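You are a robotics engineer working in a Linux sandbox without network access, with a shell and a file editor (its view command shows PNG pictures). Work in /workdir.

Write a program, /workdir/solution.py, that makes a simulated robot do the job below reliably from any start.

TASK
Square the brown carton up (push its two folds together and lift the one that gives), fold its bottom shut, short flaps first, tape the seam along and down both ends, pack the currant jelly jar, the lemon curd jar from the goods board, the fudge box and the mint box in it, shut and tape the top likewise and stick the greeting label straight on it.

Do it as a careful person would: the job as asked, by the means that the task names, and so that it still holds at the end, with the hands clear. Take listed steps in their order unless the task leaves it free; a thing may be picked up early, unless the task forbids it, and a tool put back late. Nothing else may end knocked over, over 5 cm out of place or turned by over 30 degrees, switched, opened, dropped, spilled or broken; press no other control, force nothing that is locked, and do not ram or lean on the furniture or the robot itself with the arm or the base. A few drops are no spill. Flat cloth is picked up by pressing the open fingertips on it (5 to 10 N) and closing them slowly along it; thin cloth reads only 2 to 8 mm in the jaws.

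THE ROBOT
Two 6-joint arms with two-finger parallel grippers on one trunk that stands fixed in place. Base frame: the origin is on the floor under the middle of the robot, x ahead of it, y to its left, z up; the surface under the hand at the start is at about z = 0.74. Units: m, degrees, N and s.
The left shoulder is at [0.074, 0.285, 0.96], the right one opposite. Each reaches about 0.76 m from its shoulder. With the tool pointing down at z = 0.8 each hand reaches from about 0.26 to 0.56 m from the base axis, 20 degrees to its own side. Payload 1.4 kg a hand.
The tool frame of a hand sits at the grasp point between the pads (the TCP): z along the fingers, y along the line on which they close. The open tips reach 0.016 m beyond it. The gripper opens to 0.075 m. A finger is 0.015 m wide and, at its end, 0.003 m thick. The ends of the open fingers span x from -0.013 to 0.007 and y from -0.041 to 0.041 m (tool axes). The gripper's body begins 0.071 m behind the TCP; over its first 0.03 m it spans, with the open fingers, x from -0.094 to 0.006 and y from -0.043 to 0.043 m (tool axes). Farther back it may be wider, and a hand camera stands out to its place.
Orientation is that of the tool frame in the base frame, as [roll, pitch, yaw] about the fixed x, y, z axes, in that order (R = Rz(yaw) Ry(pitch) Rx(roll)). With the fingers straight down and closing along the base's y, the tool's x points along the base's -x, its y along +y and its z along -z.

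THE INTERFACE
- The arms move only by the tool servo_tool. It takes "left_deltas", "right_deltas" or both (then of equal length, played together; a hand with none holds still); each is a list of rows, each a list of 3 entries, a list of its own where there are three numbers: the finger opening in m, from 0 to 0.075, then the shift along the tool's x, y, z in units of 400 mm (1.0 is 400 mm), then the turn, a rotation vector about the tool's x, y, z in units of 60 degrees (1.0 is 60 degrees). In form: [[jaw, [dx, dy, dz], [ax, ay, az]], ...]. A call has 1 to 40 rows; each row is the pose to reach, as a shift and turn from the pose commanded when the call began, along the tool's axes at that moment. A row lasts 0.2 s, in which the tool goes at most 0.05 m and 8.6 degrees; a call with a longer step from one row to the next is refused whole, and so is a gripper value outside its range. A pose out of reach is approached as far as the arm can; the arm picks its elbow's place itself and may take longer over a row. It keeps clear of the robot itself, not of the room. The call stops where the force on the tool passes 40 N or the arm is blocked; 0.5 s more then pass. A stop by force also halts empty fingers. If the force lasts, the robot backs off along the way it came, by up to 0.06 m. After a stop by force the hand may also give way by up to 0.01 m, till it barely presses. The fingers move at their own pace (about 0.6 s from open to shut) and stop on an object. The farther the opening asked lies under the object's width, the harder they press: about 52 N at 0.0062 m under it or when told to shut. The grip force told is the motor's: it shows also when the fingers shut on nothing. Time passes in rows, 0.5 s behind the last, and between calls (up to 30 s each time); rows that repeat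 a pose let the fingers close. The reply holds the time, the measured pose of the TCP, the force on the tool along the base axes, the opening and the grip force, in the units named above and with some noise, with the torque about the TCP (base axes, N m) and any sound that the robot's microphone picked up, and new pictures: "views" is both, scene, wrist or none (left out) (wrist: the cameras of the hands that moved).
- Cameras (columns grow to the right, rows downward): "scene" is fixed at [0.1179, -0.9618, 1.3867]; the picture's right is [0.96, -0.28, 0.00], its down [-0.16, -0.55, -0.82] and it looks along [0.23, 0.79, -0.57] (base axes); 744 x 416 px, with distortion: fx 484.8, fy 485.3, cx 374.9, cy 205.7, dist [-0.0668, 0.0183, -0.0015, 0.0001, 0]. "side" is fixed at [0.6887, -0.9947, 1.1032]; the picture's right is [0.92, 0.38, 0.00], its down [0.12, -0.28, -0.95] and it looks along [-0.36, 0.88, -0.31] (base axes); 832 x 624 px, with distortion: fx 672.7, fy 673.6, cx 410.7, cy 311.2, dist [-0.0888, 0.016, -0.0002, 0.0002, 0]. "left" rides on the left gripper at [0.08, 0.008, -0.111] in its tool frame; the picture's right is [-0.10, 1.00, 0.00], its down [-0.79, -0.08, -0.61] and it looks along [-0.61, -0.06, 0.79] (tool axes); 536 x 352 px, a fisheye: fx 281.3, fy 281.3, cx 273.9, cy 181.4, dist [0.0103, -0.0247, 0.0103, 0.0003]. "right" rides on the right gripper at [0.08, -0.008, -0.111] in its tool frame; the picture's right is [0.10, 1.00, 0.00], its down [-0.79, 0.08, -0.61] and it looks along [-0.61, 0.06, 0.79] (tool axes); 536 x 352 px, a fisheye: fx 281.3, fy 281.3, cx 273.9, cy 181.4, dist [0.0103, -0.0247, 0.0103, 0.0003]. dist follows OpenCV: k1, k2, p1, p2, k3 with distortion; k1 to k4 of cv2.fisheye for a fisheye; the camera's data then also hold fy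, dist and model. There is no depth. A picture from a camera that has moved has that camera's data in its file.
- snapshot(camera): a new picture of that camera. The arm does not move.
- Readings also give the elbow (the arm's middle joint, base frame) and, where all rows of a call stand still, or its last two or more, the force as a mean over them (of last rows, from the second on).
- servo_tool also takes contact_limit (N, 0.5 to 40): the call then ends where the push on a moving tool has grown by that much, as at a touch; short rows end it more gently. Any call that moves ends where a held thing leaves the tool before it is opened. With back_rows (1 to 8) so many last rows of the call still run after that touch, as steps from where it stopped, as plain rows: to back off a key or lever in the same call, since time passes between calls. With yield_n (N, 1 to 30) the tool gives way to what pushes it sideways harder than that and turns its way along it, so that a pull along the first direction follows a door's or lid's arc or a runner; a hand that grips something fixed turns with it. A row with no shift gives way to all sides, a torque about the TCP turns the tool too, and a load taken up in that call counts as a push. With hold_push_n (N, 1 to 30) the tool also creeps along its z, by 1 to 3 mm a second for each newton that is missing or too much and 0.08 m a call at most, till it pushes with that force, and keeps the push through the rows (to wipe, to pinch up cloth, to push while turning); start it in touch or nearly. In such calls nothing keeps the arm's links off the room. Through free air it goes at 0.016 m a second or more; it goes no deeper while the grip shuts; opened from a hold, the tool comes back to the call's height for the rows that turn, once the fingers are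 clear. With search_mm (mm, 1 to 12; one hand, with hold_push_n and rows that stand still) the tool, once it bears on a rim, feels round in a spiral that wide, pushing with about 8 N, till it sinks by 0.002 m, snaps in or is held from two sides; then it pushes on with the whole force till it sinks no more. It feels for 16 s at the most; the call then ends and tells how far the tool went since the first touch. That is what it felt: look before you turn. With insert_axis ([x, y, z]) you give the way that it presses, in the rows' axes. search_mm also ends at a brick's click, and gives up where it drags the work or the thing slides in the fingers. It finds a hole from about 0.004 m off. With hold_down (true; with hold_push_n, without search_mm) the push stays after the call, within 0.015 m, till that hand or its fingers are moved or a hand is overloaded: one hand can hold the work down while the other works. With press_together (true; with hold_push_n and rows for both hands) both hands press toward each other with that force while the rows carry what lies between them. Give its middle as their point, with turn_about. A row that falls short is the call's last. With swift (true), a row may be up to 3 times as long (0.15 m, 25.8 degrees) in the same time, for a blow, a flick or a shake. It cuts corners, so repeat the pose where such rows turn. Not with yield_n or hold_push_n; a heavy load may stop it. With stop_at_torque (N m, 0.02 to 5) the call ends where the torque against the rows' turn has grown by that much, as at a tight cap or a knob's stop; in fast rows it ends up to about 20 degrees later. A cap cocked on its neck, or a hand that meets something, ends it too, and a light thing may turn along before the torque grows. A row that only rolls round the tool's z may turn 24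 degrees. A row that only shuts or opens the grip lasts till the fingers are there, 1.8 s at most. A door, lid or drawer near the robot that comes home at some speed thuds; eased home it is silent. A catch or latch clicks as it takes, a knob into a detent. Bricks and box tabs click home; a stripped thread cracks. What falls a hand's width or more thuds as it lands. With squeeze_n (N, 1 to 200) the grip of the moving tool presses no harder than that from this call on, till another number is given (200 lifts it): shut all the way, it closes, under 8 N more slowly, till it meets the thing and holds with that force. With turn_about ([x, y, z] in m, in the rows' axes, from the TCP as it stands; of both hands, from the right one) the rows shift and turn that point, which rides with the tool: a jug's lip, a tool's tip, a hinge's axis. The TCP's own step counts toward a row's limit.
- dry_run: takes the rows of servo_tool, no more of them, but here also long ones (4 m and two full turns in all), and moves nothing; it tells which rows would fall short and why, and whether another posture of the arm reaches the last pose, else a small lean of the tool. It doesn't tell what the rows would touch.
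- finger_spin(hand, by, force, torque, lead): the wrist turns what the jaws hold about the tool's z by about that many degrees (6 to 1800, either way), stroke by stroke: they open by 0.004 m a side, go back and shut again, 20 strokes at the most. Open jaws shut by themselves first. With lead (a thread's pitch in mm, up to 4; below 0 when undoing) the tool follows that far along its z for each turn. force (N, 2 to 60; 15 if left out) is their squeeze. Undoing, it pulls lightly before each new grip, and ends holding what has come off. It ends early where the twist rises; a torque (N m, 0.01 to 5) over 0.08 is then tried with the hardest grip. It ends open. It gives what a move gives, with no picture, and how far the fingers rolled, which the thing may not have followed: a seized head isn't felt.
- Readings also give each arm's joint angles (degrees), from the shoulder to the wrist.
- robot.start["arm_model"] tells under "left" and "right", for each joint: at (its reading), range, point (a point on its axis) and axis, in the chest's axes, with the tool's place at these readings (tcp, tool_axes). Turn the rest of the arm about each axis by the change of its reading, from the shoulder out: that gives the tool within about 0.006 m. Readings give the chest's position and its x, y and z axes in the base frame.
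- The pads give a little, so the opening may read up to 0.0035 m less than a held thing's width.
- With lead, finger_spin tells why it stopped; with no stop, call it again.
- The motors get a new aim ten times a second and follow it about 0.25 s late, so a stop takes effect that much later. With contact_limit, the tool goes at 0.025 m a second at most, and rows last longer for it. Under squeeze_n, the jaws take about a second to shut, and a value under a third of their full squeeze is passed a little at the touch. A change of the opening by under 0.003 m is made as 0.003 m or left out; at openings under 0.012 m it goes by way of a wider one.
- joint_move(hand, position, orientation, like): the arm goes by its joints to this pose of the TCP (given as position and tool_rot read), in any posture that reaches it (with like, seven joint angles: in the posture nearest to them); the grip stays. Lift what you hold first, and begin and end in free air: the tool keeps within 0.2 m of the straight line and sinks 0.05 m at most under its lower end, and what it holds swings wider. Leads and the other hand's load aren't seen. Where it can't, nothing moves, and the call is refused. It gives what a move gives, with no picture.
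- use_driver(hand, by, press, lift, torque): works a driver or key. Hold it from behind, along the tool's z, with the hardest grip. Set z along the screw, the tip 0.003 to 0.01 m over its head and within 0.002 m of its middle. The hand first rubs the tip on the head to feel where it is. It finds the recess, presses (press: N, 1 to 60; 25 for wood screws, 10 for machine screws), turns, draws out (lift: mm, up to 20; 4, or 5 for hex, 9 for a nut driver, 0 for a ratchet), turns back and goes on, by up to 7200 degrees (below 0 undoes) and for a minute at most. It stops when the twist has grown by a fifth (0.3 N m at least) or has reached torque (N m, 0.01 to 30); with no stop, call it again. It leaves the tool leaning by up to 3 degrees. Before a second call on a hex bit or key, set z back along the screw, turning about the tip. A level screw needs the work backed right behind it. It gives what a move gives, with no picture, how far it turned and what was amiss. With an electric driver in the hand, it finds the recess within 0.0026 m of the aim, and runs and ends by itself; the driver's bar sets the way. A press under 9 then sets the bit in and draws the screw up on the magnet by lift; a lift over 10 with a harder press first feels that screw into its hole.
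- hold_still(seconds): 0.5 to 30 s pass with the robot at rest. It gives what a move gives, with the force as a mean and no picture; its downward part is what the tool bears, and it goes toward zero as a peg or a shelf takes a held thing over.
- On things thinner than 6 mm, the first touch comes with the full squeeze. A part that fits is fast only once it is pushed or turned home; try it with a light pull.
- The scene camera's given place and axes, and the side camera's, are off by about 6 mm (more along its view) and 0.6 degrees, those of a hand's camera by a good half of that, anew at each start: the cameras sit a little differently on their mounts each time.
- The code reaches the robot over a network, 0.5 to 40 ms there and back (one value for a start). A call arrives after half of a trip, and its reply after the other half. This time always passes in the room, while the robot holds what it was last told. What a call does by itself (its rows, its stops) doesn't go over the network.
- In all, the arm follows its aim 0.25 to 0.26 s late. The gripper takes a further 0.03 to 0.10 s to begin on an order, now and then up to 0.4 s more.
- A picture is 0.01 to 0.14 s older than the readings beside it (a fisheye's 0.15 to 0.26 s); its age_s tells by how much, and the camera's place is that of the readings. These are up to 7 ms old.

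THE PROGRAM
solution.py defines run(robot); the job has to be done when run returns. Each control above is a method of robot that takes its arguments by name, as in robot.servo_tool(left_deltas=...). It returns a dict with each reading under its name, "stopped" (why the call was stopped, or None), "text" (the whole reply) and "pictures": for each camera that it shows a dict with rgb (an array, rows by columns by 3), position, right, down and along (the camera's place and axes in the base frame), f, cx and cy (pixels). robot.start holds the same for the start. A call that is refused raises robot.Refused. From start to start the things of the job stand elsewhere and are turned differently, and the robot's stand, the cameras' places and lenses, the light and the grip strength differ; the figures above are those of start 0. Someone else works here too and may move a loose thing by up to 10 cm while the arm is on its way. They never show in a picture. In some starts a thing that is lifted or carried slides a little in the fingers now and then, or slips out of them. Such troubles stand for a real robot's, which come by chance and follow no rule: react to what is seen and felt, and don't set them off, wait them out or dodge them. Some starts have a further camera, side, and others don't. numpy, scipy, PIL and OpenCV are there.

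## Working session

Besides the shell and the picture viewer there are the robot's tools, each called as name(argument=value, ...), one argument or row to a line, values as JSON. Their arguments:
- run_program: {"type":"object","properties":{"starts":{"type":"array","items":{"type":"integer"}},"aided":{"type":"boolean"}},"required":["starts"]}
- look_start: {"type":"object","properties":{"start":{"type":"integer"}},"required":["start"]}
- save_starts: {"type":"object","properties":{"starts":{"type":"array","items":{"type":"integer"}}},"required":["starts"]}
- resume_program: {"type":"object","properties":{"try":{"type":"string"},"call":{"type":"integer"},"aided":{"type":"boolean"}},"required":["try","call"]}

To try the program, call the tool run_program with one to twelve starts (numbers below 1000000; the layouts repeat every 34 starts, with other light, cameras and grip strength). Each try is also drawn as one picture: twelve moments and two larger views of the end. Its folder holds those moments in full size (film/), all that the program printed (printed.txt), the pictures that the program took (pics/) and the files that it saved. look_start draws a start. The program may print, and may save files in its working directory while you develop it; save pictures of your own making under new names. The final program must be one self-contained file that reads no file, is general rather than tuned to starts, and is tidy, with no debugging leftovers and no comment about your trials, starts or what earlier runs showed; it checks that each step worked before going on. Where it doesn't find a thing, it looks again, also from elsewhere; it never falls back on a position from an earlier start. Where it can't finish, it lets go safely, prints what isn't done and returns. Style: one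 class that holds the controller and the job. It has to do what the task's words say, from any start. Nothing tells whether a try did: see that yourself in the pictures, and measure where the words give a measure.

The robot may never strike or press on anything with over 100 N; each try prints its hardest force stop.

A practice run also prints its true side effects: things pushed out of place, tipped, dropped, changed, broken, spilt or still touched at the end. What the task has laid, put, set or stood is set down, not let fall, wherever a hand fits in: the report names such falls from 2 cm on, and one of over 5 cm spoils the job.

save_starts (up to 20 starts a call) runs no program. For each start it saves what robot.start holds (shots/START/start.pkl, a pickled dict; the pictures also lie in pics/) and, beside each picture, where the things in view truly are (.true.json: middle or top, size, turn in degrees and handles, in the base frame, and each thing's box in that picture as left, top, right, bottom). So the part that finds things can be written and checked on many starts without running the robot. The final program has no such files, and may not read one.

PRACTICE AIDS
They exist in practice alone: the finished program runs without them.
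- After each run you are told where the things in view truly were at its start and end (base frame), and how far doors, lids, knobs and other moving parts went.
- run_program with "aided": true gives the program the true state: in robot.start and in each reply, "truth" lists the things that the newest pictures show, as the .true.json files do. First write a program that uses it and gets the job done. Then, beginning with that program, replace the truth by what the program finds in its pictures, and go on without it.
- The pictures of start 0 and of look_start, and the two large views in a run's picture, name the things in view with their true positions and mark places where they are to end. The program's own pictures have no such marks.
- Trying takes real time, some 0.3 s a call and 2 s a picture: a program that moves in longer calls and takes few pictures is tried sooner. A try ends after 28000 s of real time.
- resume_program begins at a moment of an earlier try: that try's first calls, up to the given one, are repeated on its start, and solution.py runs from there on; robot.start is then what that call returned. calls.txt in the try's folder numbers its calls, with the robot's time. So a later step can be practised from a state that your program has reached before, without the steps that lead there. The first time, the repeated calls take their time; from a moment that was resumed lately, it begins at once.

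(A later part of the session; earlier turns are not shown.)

```bash
cd /workdir; cat src/20_move.py; cat src/50_fit.py; cat dev/trial.py
```

```text
    # ------------------------------------------------------------------ motion

    def strain(self, hand, q):
        """How far the command has to lead a hand to make its forces; over 1, the arm might be taken for blocked."""
        shift = np.linalg.norm(self.jacobian(hand, q)[:3] @ (self.burden(hand, q) / JOINT_STIFFNESS))
        force = np.linalg.norm(sum(force for force, _ in self.forces(hand)))
        return (shift - LEAD_PER_NEWTON * force) / self.greatest_lead

    def command(self, hand, q):
        """The pose to send so that the soft arm comes to rest at the true joint angles q."""
        lead = self.burden(hand, q) / JOINT_STIFFNESS / max(1, self.strain(hand, q))
        q = q - self.offset[hand] - self.give(hand, q) + self.trim[hand] + JOINT_LAG * self.sense[hand] + lead
        q = np.clip(q, JOINT_RANGE[:, 0] + 0.01, JOINT_RANGE[:, 1] - 0.01)
        return inverse(self.stand[hand]) @ self.forward(hand, q)

    def play(self, paths, hold=0, push=None, **options):
        """Run joint paths of equal length, a row for each entry; False if the robot stopped short.

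        push gives for each hand the force (N) that it is to exert by the end, or a list of forces along the way.
        """
        rows = {}
        for hand, path in paths.items():
            rows[hand], last = [], self.goal[hand]
            forces = np.vstack([self.push[hand], (push or {}).get(hand, self.push[hand])])
            for k, q in enumerate(list(path) + [path[-1]] * hold):
                at = (len(forces) - 1) * (k + 1) / len(path)
                self.push[hand] = np.array([np.interp(at, np.arange(len(forces)), part) for part in forces.T])
                self.sense[hand] = np.clip(self.sense[hand] + (q - last) / JOINT_LAG, -1, 1)
                rows[hand].append(self.command(hand, q))
                last = q
        if not self.send(rows, **options):
            return False
        for hand, path in paths.items():
            self.goal[hand] = path[-1]
        return True

    def send(self, rows, last_jaw=None, **options):
        """Run rows of commanded poses; with last_jaw the fingers change their opening only at the end."""
        rows = self.thinned(rows)
        count = len(next(iter(rows.values())))
        size = -(-count // -(-count // 40))
        for first in range(0, count, size):
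            deltas = {}
            for hand, poses in rows.items():
                local = inverse(self.sent[hand]) @ np.array(poses[first:first + size])
                deltas[hand + "_deltas"] = []
                for k, step in enumerate(local, first):
                    if last_jaw is not None and k >= count - 3:
                        self.jaw[hand] = last_jaw
                    shift, turn = step[:3, 3] / 0.4, np.degrees(rotvec(step[:3, :3])) / 60
                    deltas[hand + "_deltas"].append([float(self.jaw[hand]), shift.tolist(), turn.tolist()])
            self.reply = self.robot.servo_tool(**deltas, **options)
            for line in re.findall("heard: (.*)", self.reply["text"]):
                self.sounds += re.findall("[a-z]+", line)
            for hand in (h for h in HANDS if self.load[h] is not None):
                if (self.width(hand) < 0.6 * self.load[hand].width - 0.0005
                        or f"({hand} hand): the held thing left" in str(self.reply["stopped"])):
                    self.lose(hand)
            if "blocked" in str(self.reply["stopped"]) and max(self.strain(h, self.goal[h]) for h in rows) > 0.9:
                self.greatest_lead = max(0.9 * self.greatest_lead, 0.7 * GREATEST_LEAD)
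            if self.reply["stopped"] or "out of reach" in self.reply["text"]:
                self.resync(HANDS if self.reply["stopped"] else rows)
                return False
            for hand in rows:
                self.sent[hand] = rows[hand][first:first + size][-1]
        return True

    def lose(self, hand):
        """A thing has slipped out of a hand: it is to be looked for below."""
        load, self.load[hand] = self.load[hand], None
        frame = self.tool(hand) @ load.frame
        self.resync(HANDS)
        self.fallen = load.name, hand
        self.note(load.name, self.resting(frame) if load.name == "carton" else self.grounded(load.name, frame))
        raise RuntimeError(f"the {load.name} has slipped out of the {hand} hand")

    def thinned(self, rows):
        """The same rows with more put in wherever a step is longer than the robot takes."""
        out = {hand: [] for hand in rows}
        last = {hand: self.sent[hand] for hand in rows}
        for step in zip(*rows.values()):
            step = dict(zip(rows, step))
            count = max(self.row_count(last[hand], step[hand], 0.245, 42) for hand in rows)
            for hand in rows:
                out[hand] += [blend(last[hand], step[hand], (i + 1) / count) for i in range(count)]
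            last = step
        return out

    @staticmethod
    def row_count(a, b, speed, turn_speed):
        shift = np.linalg.norm(b[:3, 3] - a[:3, 3]) / speed
        turn = np.degrees(np.linalg.norm(rotvec(b[:3, :3] @ a[:3, :3].T))) / turn_speed
        return max(1, int(np.ceil(max(shift, turn) / 0.2 - 1e-6)))

    def resync(self, hands):
        """After a stop the robot's aim is unknown: set it anew where the arms have come to rest."""
        for hand in hands:
            self.push[hand], self.trim[hand], self.sense[hand] = np.zeros(3), np.zeros(6), np.zeros(6)
            self.goal[hand] = self.joints(hand)
            anew = self.sent[hand] = self.command(hand, self.goal[hand])
            angles = Rotation.from_matrix(anew[:3, :3]).as_euler("xyz", degrees=True).tolist()
            try:
                self.reply = self.robot.joint_move(hand=hand, position=anew[:3, 3].tolist(), orientation=angles,
                                                   like=list(self.reply[hand + "_joint angles"]))
            except self.robot.Refused:
                self.sent[hand] = self.read_pose(hand)

    def line(self, left=None, right=None, speed=0.1, turn_speed=35, **options):
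        """Move through tool poses in straight pieces; given both, the hands keep in step."""
        stops = {h: np.reshape(p, (-1, 4, 4)) for h, p in zip(HANDS, (left, right)) if p is not None}
        paths, last = {h: [] for h in stops}, {h: self.aimed(h) for h in stops}
        for step in zip(*stops.values()):
            step = dict(zip(stops, step))
            count = max(self.row_count(last[h], step[h], speed, turn_speed) for h in stops)
            for h in stops:
                q, margin = self.solve(h, np.array([blend(last[h], step[h], (i + 1) / count) for i in range(count)]))
                if margin.min() < -6:
                    raise RuntimeError(f"a place is out of the {h} arm's reach")
                paths[h] += list(q)
            last = step
        return self.play(paths, **options)

    @staticmethod
    def feasible(plan, what):
        if plan.worth < -0.05:
            raise RuntimeError(f"the arms cannot {what}")
        return plan

    def sweep(self, corners, speed=0.22, **options):
        """Move one or both arms through joint-space corners."""
        paths = {}
        for hand, points in corners.items():
            q = np.vstack([np.linspace(a, b, 30)[1:] for a, b in zip(points, points[1:])])
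            q = np.vstack([points[0], q])
            tools = self.forward(hand, q)
            shift = np.linalg.norm(np.diff(tools[:, :3, 3], axis=0), axis=1) / speed
            turn = np.linalg.norm(rotvec(tools[1:, :3, :3] @ np.swapaxes(tools[:-1, :3, :3], 1, 2)), axis=1) / 0.68
            paths[hand] = (q, np.r_[0, np.cumsum(np.maximum(shift, turn) + 1e-9)])
        count = int(max(clock[-1] for _, clock in paths.values()) / 0.2) + 1
        return self.play({hand: np.array([np.interp(np.linspace(0, clock[-1], count + 1)[1:], clock, q[:, j])
                                          for j in range(6)]).T for hand, (q, clock) in paths.items()}, **options)

    def go(self, hand, tool, jaw=None, speed=0.22, hold=0, **options):
        """Bring a hand to a pose by a way that keeps clear of all obstacles."""
        target, margin = self.solve(hand, tool)
        if margin < -2:
            raise RuntimeError(f"a place is out of the {hand} arm's reach")
        widest = self.jaw[hand] if jaw is None else max(jaw, self.jaw[hand])
        corners = self.route(hand, target, jaw=widest, **options)
        self.trim[hand] = np.zeros(6)
        if not self.sweep({hand: corners}, speed, hold=2 if jaw not in (None, self.jaw[hand]) else hold, last_jaw=jaw):
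            raise RuntimeError(f"the {hand} arm was stopped on its way")

    def settle(self, *hands, within=0.002, tries=2):
        """Shake the joints' friction out of free hands until they stand where they were asked to."""
        for attempt in range(tries):
            off = [h for h in hands if np.linalg.norm(self.miss(h)) > within]
            if not off:
                return
            rows = {}
            for hand in off:
                self.trim[hand] += 0.6 * (self.goal[hand] - self.joints(hand)) * (attempt > 0)
                way = np.where(self.sense[hand] < 0, -1, 1)
                self.sense[hand] = np.zeros(6)
                rows[hand] = [self.command(hand, self.goal[hand] - size * way * JOINT_LAG)
                              for size in (2.3, -2.3, 1.8, -1.5, 1.2, -1.0, 0)]
            self.send(rows)

    def lean(self, rows=4, **push):
        """Let standing hands exert forces."""
        return self.play({hand: [self.goal[hand]] * rows for hand in push}, push=push)

    def miss(self, hand):
        """How far the point that bears on the work stands from where it was asked to."""
        return place(self.tool(hand), self.bearing[hand]) - place(self.aimed(hand), self.bearing[hand])

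    def grip(self, hand, jaw, rows=4, **options):
        self.jaw[hand] = jaw
        self.play({hand: [self.goal[hand]]}, hold=rows - 1, **options)
        return self.width(hand)

    def rest(self, *hands):
        """Take hands out of the way, high on their own sides."""
        for hand in hands:
            self.go(hand, self.forward(hand, np.radians(REST[hand])))

    def make_way(self, hand, tools):
        """Send the other arm to rest if it stands near poses that this one is to take."""
        if self.apart(hand, *self.arm_balls(hand, self.solve(hand, tools)[0])).min() < 0.06:
            self.rest(MATE[hand])

    def point(self, hand, local=TIP * UP):
        """Where a point of the tool is now."""
        return place(self.tool(hand), local)

    # ------------------------------------------------------------------ matching shapes to pictures

    @staticmethod
    def tones(rgb):
        """Redness, blueness and lightness of colours, on a log scale."""
        return np.log(rgb.astype(np.float32) + 10) @ np.float32([[1, 0, 0], [-1, -1, 1], [0, 1, 0]])

    def slopes(self, rgb):
        """Colour gradients as complex numbers (down the rows + i along them), in units of the picture's grain."""
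        tones = cv2.GaussianBlur(self.tones(rgb) * np.float32([1.5, 1.5, 1]), (0, 0), 0.9)
        slopes = cv2.Sobel(tones, -1, 0, 1) + np.complex64(1j) * cv2.Sobel(tones, -1, 1, 0)
        return slopes / (2 * np.median(np.linalg.norm(slopes[::3, ::3], axis=-1)) + 0.004)

    @staticmethod
    def edge_field(slopes, floor=1.0):
        """Strength and doubled direction of the edges, much the same for faint and for strong ones."""
        field = (slopes ** 2).sum(-1) / (cv2.GaussianBlur((np.abs(slopes) ** 2).sum(-1), (0, 0), 2.5) + floor)
        field = np.dstack([field.real, field.imag]).astype(np.float32)
        return field - cv2.GaussianBlur(field, (0, 0), 8)

    @staticmethod
    def outline(parts, spacing=0.006):
        """Points and directions along the edges of boxes and the upper rims of round parts."""
        points, ways = [], []
        for part in parts:
            half = part.half
            if part.rounding:
                axes = spin(2, np.linspace(0, 360, int(9 * half[0] / spacing) + 6, endpoint=False))
                lines = [(axes @ (half * [1, 0, 1]), axes[..., 1])]
            else:
                lines = []
                for axis, signs in itertools.product(np.flatnonzero(half > 0.005), lattice([1, -1], [1, -1])):
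                    count, way = int(2 * half[axis] / spacing), np.eye(3)[axis]
                    along = ((np.arange(count) + 0.5) * 2 / count - 1)[:, None] * way
                    if axis or signs[1] not in part.seamless:
                        lines.append((half * (np.insert(signs, axis, 0) + along), np.tile(way, (count, 1))))
            points += [place(part.frame, line) for line, _ in lines]
            ways += [way @ part.frame[:3, :3].T for _, way in lines]
        return np.vstack(points), np.vstack(ways)

    @staticmethod
    def in_sight(eye, points, solids):
        """Which points have no solid between them and the eye."""
        free = np.ones(len(points), bool)
        for solid in solids:
            start = (points - solid.frame[:3, 3]) @ solid.frame[:3, :3]
            way = (eye - points) @ solid.frame[:3, :3] + 1e-12
            half = solid.half - 0.0002 - np.array([0.3, 0.3, 0]) * solid.rounding
            times = np.array([(-half - start) / way, (half - start) / way])
            enter, leave = times.min(0).max(1), times.max(0).min(1)
            free &= (enter > leave) | (leave < 0) | (enter > 1)
        return free

    def sighted(self, view, points, ways, solids):
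        """Which edge points a picture shows, and the doubled direction across each edge there."""
        uv = self.project(view, points)
        along = (self.project(view, points + 0.001 * ways) - uv) @ [1j, 1]
        seen = self.resample(view, points[None])[1][0] & self.in_sight(view.frame[:3, 3], points, solids)
        seen &= np.abs(along) * np.linalg.norm(points - view.frame[:3, 3], axis=1) > 0.0003 * view.focal[0]
        across = -(along[seen] / np.abs(along[seen])) ** 2
        return seen, np.c_[across.real, across.imag]

    def support(self, view, points, across, blur=0.0):
        """How well edge points [option, point] lie on a picture's edges, blurred by so many metres."""
        if not view.fields:
            view.fields[0] = self.edge_field(self.slopes(view.rgb))
        width = round(blur * view.focal[0] / np.linalg.norm(points[0].mean(0) - view.frame[:3, 3]))
        if width not in view.fields:
            view.fields[width] = cv2.GaussianBlur(view.fields[0], (0, 0), width) * np.hypot(1, width / 1.3)
        values, seen = self.resample(view, points, view.fields[width])
        return (values * across).sum(-1) * seen

    def occluders(self, name):
        return [box for key, box in self.obstacles.items() if not key.startswith((name, "table", "leaflet"))]

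    def match(self, views, name, parts, frame, reach=0.012, turn=6.0, finest=0.0015):
        """Slide and turn a shape on its level until its edges lie on the pictures': its frame and how well it fits."""
        steps = np.array(list(itertools.product(range(-3, 4), range(-3, 4), range(-3, 4) if turn else [0]))) / 3
        while True:
            local, ways = self.outline(parts, 0.006 if reach < 0.006 else 0.012)
            frames = pose(frame[:3, 3] + steps * [reach, reach, 0], spin(2, steps[:, 2] * turn) @ frame[:3, :3])
            solids = self.posed(parts, frame) + self.occluders(name)
            total, count = np.zeros(len(steps)), 0
            for view in views:
                seen, across = self.sighted(view, place(frame, local), ways @ frame[:3, :3].T, solids)
                if seen.any():
                    total += self.support(view, place(frames, local[seen]), across, reach / 4).sum(1)
                    count += seen.sum()
            frame = frames[np.argmax(total - 1e-6 * np.abs(steps).sum(1))]
            if reach < finest:
                return frame, total.max() / (count + 0.1 * len(local))
            reach, turn = reach / 2.5, turn / 2.5

    @staticmethod
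    def posed(parts, frame):
        return [block(frame @ part.frame, 2 * part.half, part.rounding, part.seamless) for part in parts]

    def level_field(self, views, points):
        """The edges that all pictures agree on at a level grid of points."""
        total, weights = 0, 0.5
        for view in views:
            rgb, seen = self.resample(view, points)
            steep = unit(view.frame[:3, 3] - points)[..., 2]
            weight = cv2.erode(np.float32(seen * np.clip(3 * steep - 1, 0, 1)), np.ones((5, 5)))[..., None]
            if weight.any():
                tones = cv2.GaussianBlur(self.tones(rgb) * np.float32([1.5, 1.5, 1]), (0, 0), 0.7)
                slopes = cv2.Sobel(tones, -1, 0, 1) + np.complex64(1j) * cv2.Sobel(tones, -1, 1, 0)
                total = total + weight * slopes / np.hypot(np.linalg.norm(slopes, axis=-1, keepdims=True), 0.15)
                weights = weights + weight
        return self.edge_field(total / weights + np.zeros(points.shape), 0.03)

    def likely_places(self, views, parts, frame, reach, turns):
        """Frames within reach of a given one at which a shape's top outline is seen, the likeliest first."""
        points, ways = self.outline(self.posed(parts, frame), 0.002)
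        top = (points[:, 2] > points[:, 2].max() - 0.013) & (np.abs(ways[:, 2]) < 0.2)
        top &= self.in_sight(frame[:3, 3] + 50 * UP, points, self.posed(parts, frame))
        level, points, ways = points[top, 2].mean(), (points[top] - frame[:3, 3]) @ [1, 1j, 0], ways[top] @ [1, 1j, 0]
        step = max(0.002, np.abs(points).max() / 65)
        half = int(np.abs(points).max() / step) + 3
        far = np.broadcast_to(reach, 2) + half * step
        grid = self.grid(pose(np.r_[frame[:2, 3], level]), (-far[0], far[0]), (-far[1], far[1]), step)
        field = cv2.GaussianBlur(self.level_field(views, grid), (0, 0), 0.8)
        angles = np.arange(-turns, turns + 0.01, 2.5 * np.degrees(1 / half))
        scores = []
        for turn in np.exp(1j * np.radians(angles)):
            at, across = points * turn / step + half * (1 + 1j), -(ways * turn) ** 2 / len(points)
            pattern = np.zeros((2 * half + 1, 2 * half + 1, 2), np.float32)
            np.add.at(pattern, tuple(np.rint([at.real, at.imag]).astype(int)), np.c_[across.real, across.imag])
            scores.append(cv2.matchTemplate(field, pattern, cv2.TM_CCORR))
        best, which = np.max(scores, 0), np.argmax(scores, 0)
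        peaks = sorted(zip(*np.nonzero(best >= cv2.dilate(best, np.ones((9, 9))))), key=lambda at: -best[at])[:25]
        return [(pose(np.r_[grid[i + half, j + half, :2], frame[2, 3]], spin(2, angles[which[i, j]]) @ frame[:3, :3]),
                 best[i, j]) for i, j in peaks]

    def hue_share(self, views, frame, hues):
        """For each point of a frame that should have a hue and is in view: the share of pictures that agree."""
        shares = []
        for hue, point in hues:
            points, agree = self.grid(pose(place(frame, point)), (-0.005, 0.006), (-0.005, 0.006), 0.005), [[0] * 3]
            for view in views:
                rgb, seen = self.resample(view, points)
                agree.append((self.tones(rgb[seen]) - self.wood[view.name]) @ HUES[hue] > 1)
            shares += [np.concatenate(agree).mean()] * (sum(map(len, agree)) > 3)
        return shares or [0.0 if hues else 1.0]
"runs the job's steps with checkpoints and compares what is seen with the truth"
import sys;sys.path.insert(0,'/workdir/dev')
from exp import *
from paper import true_frame,TN
import time,traceback
def fmt(v,k=1):return '['+' '.join(f'{x:.0f}' for x in np.ravel(v)*k)+']'
T0=time.time()
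Unfinished=RuntimeError
class Cap(BaseException):pass
class Trial(X):
    last_fit=0;cap=2300;verbose=();seen={}
    def say(s,*a,quiet=False):
        a=(f"[{s.robot.n}] {s.reply['time']:.0f}s"+(f" real {time.time()-T0:.0f} cpu {time.process_time():.0f}" if a[0]=='CK' else ''),*a)
        print(*a,file=open('log.txt','a'))
        if not quiet:print(*a)
    def snap(s,n):
        v=super().snap(n);s.seen={**s.seen,**s.robot.truth};return v
    def true_carton(s):
        t=s.seen;a=[t[k]['now'] if 'back' not in k else 180-t[k]['now'] for k in t if k.endswith('wall')];sh=90-a[0] if a else s.shear
        A,B,bends=[],[],{}
        for k in HINGE:
            n='brown carton'+('' if k=='front' else f' {k} wall')
            if n in t:A.append(s.wall(k,sh)[0][:3,3]);B.append(t[n]['centre'])
            for e in ENDS:
                f=t.get(f'brown carton {k} {e} flap')
                if f:F=s.flap(e,k,f['now'],sh);A+=[F[:3,3],place(F,[0,0,.038])];B+=[f['pivot'],f['centre']];bends[e,k]=f['now']
        if len(A)<4:return None
        A,B=np.array(A),np.array(B);R=Rotation.align_vectors(B-B.mean(0),A-A.mean(0))[0].as_matrix();F=pose(B.mean(0)-R@A.mean(0),R)
        if F[:3,0]@s.at['carton'][:3,0]<0:F=F@pose(matrix=spin(2,180));bends={(e,OPPOSITE[k]):v for (e,k),v in bends.items()}
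        return F,sh,bends
    def compare(s,tag,F=None):
        T=s.true_carton();F=s.at['carton'] if F is None else F
        if T is None:return s.say(tag,'no truth')
        calm=np.abs((F-T[0])[:3,3]).max()<.009 and np.linalg.norm(rotvec(F[:3,:3]@T[0][:3,:3].T))<.05 and s.last_fit>.45 and tag.endswith(('(1)','(2)')) and tag.startswith(('pack','lower_in','crease','fold'))
        s.say(tag,fmt(F[:3,3],1e3),round(heading(F[:3,0])),'err',fmt((F-T[0])[:3,3],1e3),fmt(np.degrees(rotvec(F[:3,:3]@T[0][:3,:3].T))),f'shear {s.shear:.0f}/{T[1]:.0f} fit {s.last_fit:.2f}',
              ' '.join(f'{e[0]}{k[0]}{s.bends[e,k]:.0f}/{v:.0f}' for (e,k),v in T[2].items() if (abs(v)>4 or s.bends[e,k]) and not (e=='bottom' and s.at['carton'][2,2]>-.5 and v>85)),quiet=calm)
    def inspect(s,expected,*a,**k):
        s.seen={};k0=getattr(s,'looks',0);V=[];snap=s.snap
        s.snap=lambda n:V.append(snap(n)) or V[-1]
        before=dict(shear=s.shear,bends=dict(s.bends),obstacles=dict(s.obstacles))
        try:return super().inspect(expected,*a,**k)
        finally:
            del s.snap;s.compare(f'{sys._getframe(1).f_code.co_name}({len(V)})')
            for v in V:v.fields={}
            pickle.dump(dict(V=V,expected=expected,a=a,k=k,before=before,truth=s.true_carton(),got=s.at['carton']),open(f'look{s.robot.n}.pkl','wb'))
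    def locate(s,name,*a):
        s.seen={};F=super().locate(name,*a);s.check(name);return F
    def report(s,name,e):
        s.say('TROUBLE',name,repr(e),[f'{f.name}:{f.lineno}' for f in traceback.extract_tb(e.__traceback__)[1:]]);s.ck(f'trouble{s.robot.n}')
    def confirm(s,views,name,frame,*a):
        F=super().confirm(views,name,frame,*a)
        if frame is not None:
            e=''
            if TN.get(name,name) in s.seen and name!='carton':
                T=true_frame(s.seen,name);G=frame if F is None else F;e=f"err{fmt((G-T)[:2,3],1e3)} {wrap(heading(G[:3,0])-heading(T[:3,0]),SHAPES[name][2] or 1):.0f}"
            s.say('confirm',name,len(views),f'fit {s.fits:.2f}','NO' if F is None else 'moved'+fmt((F-frame)[:2,3],1e3),e,quiet=F is not None)
        return F
    def recognise(s,*a,**k):
        s.last_fit=0;return super().recognise(*a,**k)
    def size_up(s,*a,**k):
        r=super().size_up(*a,**k);s.last_fit=max(s.last_fit,r[1]);return r
    def gauge_gun(s):
        A=s.load['right'].frame;s.seen={};V=[];snap=s.snap;s.snap=lambda n:V.append(snap(n)) or V[-1]
        try:super().gauge_gun()
        finally:del s.snap
        D=inverse(A)@s.load['right'].frame;t=s.seen.get('red tape gun');W=s.tool('right')@s.load['right'].frame;e=''
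        if t:e=f"truth centre{fmt(place(inverse(W),t['centre'])-[-.0333,-.007,.029],1e3)} handle{fmt(place(inverse(W),t['handles'][0]),1e3)}"
        big=np.abs(place(D,ROLLER)-ROLLER).max()>.003
        s.say('gauge',f'n{len(s.gun_marks[0])} hub',fmt(place(D,.029*UP)-.029*UP,1e3),f'turn {np.degrees(rotvec(D[:3,:3]))[1]:.1f} roller',fmt(place(D,ROLLER)-ROLLER,1e3),e,quiet=not big and 'gauge' not in s.verbose)
        V[0].fields={};pickle.dump(dict(V=V[0],tool=s.tool('right'),A=A,got=s.load['right'].frame,t=t),open(f'gauge{s.robot.n}.pkl','wb'))
    def match(s,*a,**k):
        r=super().match(*a,**k);s.fits=r[1];return r
    def check(s,name):
        if TN.get(name,name) in s.seen:
            T=true_frame(s.seen,name);F=s.at[name];s.say('found',name,fmt(F[:2,3],1e3),'err',fmt((F-T)[:2,3],1e3),round(wrap(heading(F[:3,0])-heading(T[:3,0]),SHAPES[name][2] or 1)))
    def look_around(s):
        s.seen=dict(s.robot.truth);super().look_around();s.compare('flat')
        pickle.dump(dict(edge=s.edge,leaflet=s.obstacles.get('leaflet'),at=s.at,T=s.seen),open('room.pkl','wb'))
    def play(s,paths,**k):
        if s.reply['time']>s.cap:raise Cap
        heard=len(s.sounds);r=super().play(paths,**k);f=sys._getframe(1)
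        while f.f_code.co_name in('line','lean','grip','play'):f=f.f_back
        while f.f_code.co_name in('sweep','go','roll','dab','bear','stamp','<genexpr>','hover','poise') :f=f.f_back
        s.say(f'{f.f_code.co_name}:{f.f_lineno}',*[f"{h[0]}{fmt(s.point(h,s.bearing[h]),1e3)} e{fmt(s.miss(h),1e3)} o{np.linalg.norm((s.sent[h]-s.read_pose(h))[:3,3])*1e3:.0f}/{np.degrees(np.linalg.norm(rotvec(s.sent[h][:3,:3]@s.read_pose(h)[:3,:3].T))):.0f} r{np.degrees(np.linalg.norm(rotvec(s.tool(h)[:3,:3]@s.aimed(h)[:3,:3].T))):.0f} w{s.width(h)*1e3:.1f}"+(f" F{fmt(s.reply[h+'_ft_force'])} q{fmt(np.degrees(s.solve(h,s.stand[h]@s.sent[h])[0]-s.solve(h,s.stand[h]@s.read_pose(h))[0]))}" if s.push[h].any() else '') for h in paths],*s.sounds[heard:],'' if r else 'STOP '+str(s.reply['stopped']),quiet=r and f.f_code.co_name not in s.verbose)
        return r
    def ck(s,name):
        d={k:v for k,v in s.__dict__.items() if k not in('robot','verbose')};d['n']=s.robot.n;d['truth']=s.robot.truth
        pickle.dump(d,open(name+'.pkl','wb'));s.say('CK',name,quiet=True)
def trial(robot,ck=None,stop=99,verbose=(),cls=Trial):
    me=os.getcwd().split('_start')[-1]
    if isinstance(ck,dict):ck=ck[int(me)];ck=f"{ck.split('/')[0]}_start{me}/{ck.split('/')[1]}"
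    import shutil;shutil.copy('/workdir/dev/packer.py','packer_copy.txt');b=cls(robot,ck);b.verbose=verbose
    for k,(name,step) in list(enumerate(b.steps()))[int(ck.split('/s')[-1])+1 if ck else 0:stop+1]:
        try:
            if not b.attempt(name,step):raise Unfinished('given up')
        except (Exception,Cap) as e:
            b.say('FAILED',name,repr(e),[f'{f.name}:{f.lineno}' for f in traceback.extract_tb(e.__traceback__)[1:]]);b.ck('failed');break
        b.ck(f's{k}')
    return b
```

```bash
cd /workdir; cat src/74_fold.py; cat src/90_run.py
```

```text
    # ------------------------------------------------------------------ folding the flaps

    def other_plates(self, end, side):
        """The carton's parts but for one flap, and the goods in it, as they stand."""
        return [box for name, box in self.obstacles.items()
                if name.startswith(("carton",) + self.packed) and name != f"carton {end} {side}"]

    @staticmethod
    def rolling(choice, angle):
        """Tool poses, in the upright flap's frame: they bend it gripped, then press it on with the outer fingertip."""
        along, first_slant, roll, last_slant, last_bend = choice
        t, opened = np.clip((angle - GRIPPED) / 30, 0, 1), angle > GRIPPED
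        axes = (spin(0, min(angle, GRIPPED) * (1 - t) + last_bend * t) @ spin(1, first_slant * (1 - t) + last_slant * t)
                @ DOWN @ spin(2, roll))
        reach = np.interp(angle, [GRIPPED, 125], [0.056, 0.052])
        spot = np.multiply.outer(along, EX) + spin(0, angle) @ [0, 0.002 * opened, reach]
        return pose(spot, axes) @ pose(np.multiply.outer(opened * (roll / 90 - 1), 0.015 * EY) - TIP * UP)

    def plan_crease(self, end, side, last):
        """Which hand is to crease a short flap, and how."""
        upright = self.at["carton"] @ self.flap(end, side, 0, self.shear)
        choice = options(np.linspace(-0.06, 0.06, 9), np.arange(-60, 61, 10), [0, 180],
                         np.arange(-40, 41, 10), [-20, -5, 10, 25])
        choice = choice[:, np.abs(choice[1] - choice[3]) <= 30]
        first = self.bends[end, side]
        tools = [upright @ self.rolling(choice, max(a, first)) for a in (0, 28, GRIPPED, GRIPPED + 1, 70, 85, last)]
        tools = np.stack([backed(tools[0], 0.035)] + tools + [shifted(tools[-2], 0.025 * UP)], 1)
        plans = []
        for hand in HANDS:
            margin = self.solve(hand, tools)[1].min(1)
            able = np.flatnonzero(margin >= min(margin.max() - 3, 3))
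            fit = self.fitting(tools[able], self.other_plates(end, side), 0.03, 4).min(1)
            cost = 0.00002 * np.abs(choice[1] - choice[3])[able] + 0.02 * np.abs(choice[0, able])
            best, worth = self.choose(hand, tools[able], cost, np.minimum(fit, 0.012), jaw=0.03,
                                      ignore=("carton",) + self.packed, other=False)
            plans.append(SimpleNamespace(hand=hand, choice=choice[:, able[best]], upright=upright, worth=worth))
        return max(plans, key=lambda plan: plan.worth)

    def crease(self, end, side, last):
        """Bend a short flap in past flat and hold it there, so that it stays low when it springs back."""
        plan, first = self.plan_crease(end, side, last), self.bends[end, side]
        hand = plan.hand

        def way(*angles):
            return {hand: [plan.upright @ self.rolling(plan.choice, angle) for angle in angles]}

        tool = way(first)[hand][0]
        self.make_way(hand, np.array(way(first, 55, last)[hand]))
        if first > GRIPPED:
            self.go(hand, shifted(tool, 0.03 * UP), 0.03)
        elif self.take_flap(hand, tool, end, side, 0.03):
            self.bearing[hand] = place(inverse(tool), plan.upright[:3, 3])
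            self.lean(**{hand: -7 * UP})
            self.line(**way(*np.linspace(first, GRIPPED, 5)[1:]), speed=0.05, turn_speed=25)
        else:
            return
        first = max(first, GRIPPED)
        self.jaw[hand], self.bearing[hand] = 0.03, np.array([0, 0.015 * (1 - plan.choice[2] / 90), TIP])
        self.line(**way(first + 2), speed=0.03, hold=2, push={hand: -6 * UP - plan.upright[:3, 1]})
        for angle in np.linspace(first, last, 6)[1:]:
            push = -6 * UP - (last - angle) / (last - first) * plan.upright[:3, 1]
            if not self.line(**way(angle), speed=0.04, turn_speed=25, push={hand: push}) or self.miss(hand)[2] > 0.012:
                break
        self.robot.hold_still(seconds=SETTING_TIME)
        back = way(*np.clip(angle - 15, first + 2, [last, 85]))[hand]
        self.line(**{hand: back + [shifted(back[1], 0.025 * UP)]}, speed=0.06, push={hand: [0 * UP] * 3})
        self.bearing[hand] = TIP * UP
        self.bends[end, side], self.shear = 0.6 * angle, np.clip(self.shear, -4, 4)

    def seam(self, end):
        """A frame on the middle of the shut upper end: x along the seam to the left, z up."""
        frame = self.at["carton"]
        return pose(frame[:3, 3] + SHUT * UP, spin(2, heading(frame[:3, 0])))

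    def plan_long(self, end, side, other):
        """How the left hand is to grip a long flap so that it can bend it nearly flat."""
        frame, first = self.at["carton"], self.bends[end, side]
        grips, (along, reach, _, _) = self.flap_grips(side, [0.04, 0.047, 0.055], np.arange(-100, 101, 5))
        flaps = [frame @ self.flap(end, side, max(angle, first), self.shear) for angle in (0, 25, 50, 64, 78)]
        tools, others = np.array(flaps) @ grips[:, None], self.other_plates(end, side)
        own, opposite = (self.obstacles[f"carton {end} {long}"] for long in (side, OPPOSITE[side]))
        fit = np.min([self.fitting(tools[:, 0], others + [own], 0.035),
                      2 * self.fitting(tools[:, 1:3], others, 0.004).min(1) + 0.004,
                      2 * self.fitting(tools, [opposite], 0.004).min(1) - 0.008,
                      self.fitting(tools[:, -1], [block(frame, [0.217, 0.157, 0.1])], 0.004) + 0.01], 0)
        tools = np.concatenate([backed(tools[:, :1], 0.04), tools], 1)
        best, worth = self.choose("left", tools, 0.05 * (0.055 - reach), np.minimum(fit, 0.012), jaw=0.004,
                                  ignore=("carton",) + self.packed, other=other)
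        return SimpleNamespace(grip=grips[best], worth=worth)

    def plan_holding(self, end):
        """Where the right hand's open fingertips hold both short flaps down, clear of the far long flap."""
        seam = self.seam(end)
        rims = [FLAP * np.sin(np.radians(min(self.bends[end, side], 90))) for side in ("left", "right")]
        across, pitch, turn = options([0.01, 0.02, 0.03], np.arange(5, 31, 5), [-12, 0, 12])
        spots = np.c_[0 * across + (rims[0] - rims[1]) / 2, across, 0 * across - 0.011]
        tools = seam @ tip_at(spots, attitude(turn - 90, pitch))
        tools = np.stack([shifted(tools, 0.05 * UP), tools], 1)
        walls = [box for name, box in self.obstacles.items() if name.endswith(("front", "back"))]
        cost = 0.1 * np.abs(across - 0.02) + 0.0001 * (np.abs(pitch - 20) + 2 * np.abs(turn))
        fit = np.minimum(self.fitting(tools, walls, OPEN).min(1), 0.008)
        best, worth = self.choose("right", tools, cost, fit, jaw=OPEN, ignore=("carton",) + self.packed, other=False)
        return SimpleNamespace(tool=tools[best, 1], worth=worth)

    def fold_long(self, end, side, holding):
        """Bend a long flap over the short ones and hold it there; the right hand may keep those down at first."""
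        frame, first = self.at["carton"], self.bends[end, side]
        if holding:
            hold = self.plan_holding(end).tool
            self.make_way("right", hold)
            self.go("right", shifted(hold, 0.05 * UP), OPEN)
            self.settle("right")
            centred = shifted(hold, (self.seam(end) - hold)[:3, 3] @ frame[:3, 0] * frame[:3, 0])
            self.line(right=centred, speed=0.04, push={"right": -2.5 * UP})
        else:
            self.rest("right")
        grip = self.plan_long(end, side, True).grip

        def way(*angles):
            return [frame @ self.flap(end, side, angle, self.shear) @ grip for angle in angles]

        taken = self.take_flap("left", way(first)[0], end, side, 0.03)
        if taken:
            self.bearing["left"] = place(inverse(grip), np.clip(grip[0, 3], -0.06, 0.06) * EX)
            self.lean(left=-4 * UP)
            self.line(left=way(*np.linspace(first, max(first, 45), 6)[1:]), speed=0.05, turn_speed=25)
        if holding:
            self.line(right=shifted(backed(self.aimed("right"), 0.1), 0.01 * UP), push={"right": 0 * UP})
        if taken:
            if all(self.line(left=way(angle), speed=0.05, turn_speed=25) and np.linalg.norm(self.miss("left")) < 0.014
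                   for angle in (56, 67, 78)):
                self.robot.hold_still(seconds=SETTING_TIME)
            self.line(left=way(56, 47), speed=0.05, push={"left": 0 * UP})
            self.bends.update({(end, side): 44.0, (end, "left"): 84.0, (end, "right"): 84.0})
            self.note("carton", frame)
            self.leave("left", 0.025, self.off_flap("left", way(47)[0], end, side))

    def fold(self, end):
        """Fold one end's flaps in, the short ones first, each till it stays far enough down."""
        far, near = ("front", "back") if end == "bottom" else ("back", "front")
        over_jars = 105 if end == "top" else 122
        for side, last in (("left", over_jars), ("right", 122), (far, 78), (near, 78)):
            for attempt in range(5):
                if self.bends[end, side] > 0.6 * last - (13 if last == 78 else 9):
                    break
                if attempt == 4:
                    raise RuntimeError(f"a {end} flap does not stay down")
                self.bring(end, 0.04, 14)
                if last == 78:
                    self.fold_long(end, side, side == far)
                else:
                    self.crease(end, side, last)
                self.inspect(self.at["carton"], 8 if last > 78 else 0, [(end, side)])

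    # ------------------------------------------------------------------ the job

    def look_around(self):
        """Calibrate the arms and cameras and find all things."""
        views = self.survey()
        points = self.calibrate(views)
        self.take_stock([view for view in views if view.name in HANDS], points)

    def steps(self):
        return [("looking over the table", self.look_around),
                ("squaring the carton", self.square),
                ("standing it bottom up", lambda: self.bring("bottom", 0.02, 7)),
                ("folding its bottom", lambda: self.fold("bottom")),
                ("taping its bottom", lambda: self.tape("bottom")),
                ("turning it over", self.turn_over),
                *((f"packing the {name}", lambda name=name: self.pack(name)) for name in GOODS),
                ("folding its top", lambda: self.fold("top")),
                ("taping its top", lambda: self.tape("top")),
                ("sticking the label on", self.stick_label),
                ("putting the tape gun back", self.return_gun),
                ("taking the hands clear", lambda: self.rest(*HANDS))]

    def let_go(self):
        """Draw both hands off the work, set down what they bear where they took it, and take them clear."""
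        for hand in HANDS[::-1]:
            back, up = options([0, 0.03, 0.06], [0, 0.03, 0.06, 0.09])
            tool = self.aimed(hand)
            tools = pose(tool[:3, 3] + np.outer(up, UP) - np.outer(back, tool[:3, 2]), tool[:3, :3])
            clear = tools[self.choose(hand, tools[:, None], 0.05 * np.hypot(back, up), 0.03)[0]]
            if self.load[hand] is None:
                self.leave(hand, min(self.width(hand) + 0.02, OPEN) if self.width(hand) > 0.001 else 0, clear)
            else:
                self.lean(**{hand: 0 * UP})
                self.line(**{hand: clear})
        for hand in HANDS:
            if self.load[hand] is not None:
                self.put_down(hand, self.at[self.load[hand].name], min(self.width(hand) + 0.025, OPEN))
        self.rest(*HANDS)

    def recover(self):
        """Let go, and measure the carton anew: it may have slid, tipped, sheared or opened its flaps."""
        if "goods board" not in self.at:
            return self.let_go()
        frame, end = self.at["carton"], "top" if "bottom" in self.taped else "bottom"
        long, short = ([(end, side) for side in sides if self.bends[end, side] > 0 and end not in self.tacked]
                       for sides in (("front", "back"), ("left", "right")))
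        self.bends.update({key: min(self.bends[key], 48) for key in long})
        if all(load is None or load.name != "carton" for load in self.load.values()):
            self.note("carton", frame)
        self.let_go()
        name, hand = self.fallen or (None, None)
        tipped = [self.tipped(frame, k) for k in (1, 2, 3) if name == "carton" or end == "top" and not self.packed]
        self.inspect(frame, 14 * (not self.tacked), long or short, tipped)
        if name in SHAPES:
            if self.is_over(self.locate(name, hand, 80 if name in GOODS else 60), "carton") and name in GOODS:
                self.packed += (name,)
        self.fallen = None

    def attempt(self, name, step):
        """Try a step a few times; says whether it was done."""
        for tries in range(10):
            try:
                if tries:
                    self.recover()
                step()
                return True
            except Exception as trouble:
                self.report(name, trouble)
        return False

    @staticmethod
    def report(name, trouble):
        print(f"Trouble in {name}: {trouble}.")

    def run(self):
        steps = self.steps()
        while steps and self.attempt(*steps[0]):
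            steps.pop(0)
        if steps:
            try:
                self.let_go()
            except Exception as trouble:
                self.report("letting go", trouble)
            print("Not done: " + "; ".join(name for name, _ in steps) + ".")
        else:
            print("The carton is packed, taped and labelled.")
```

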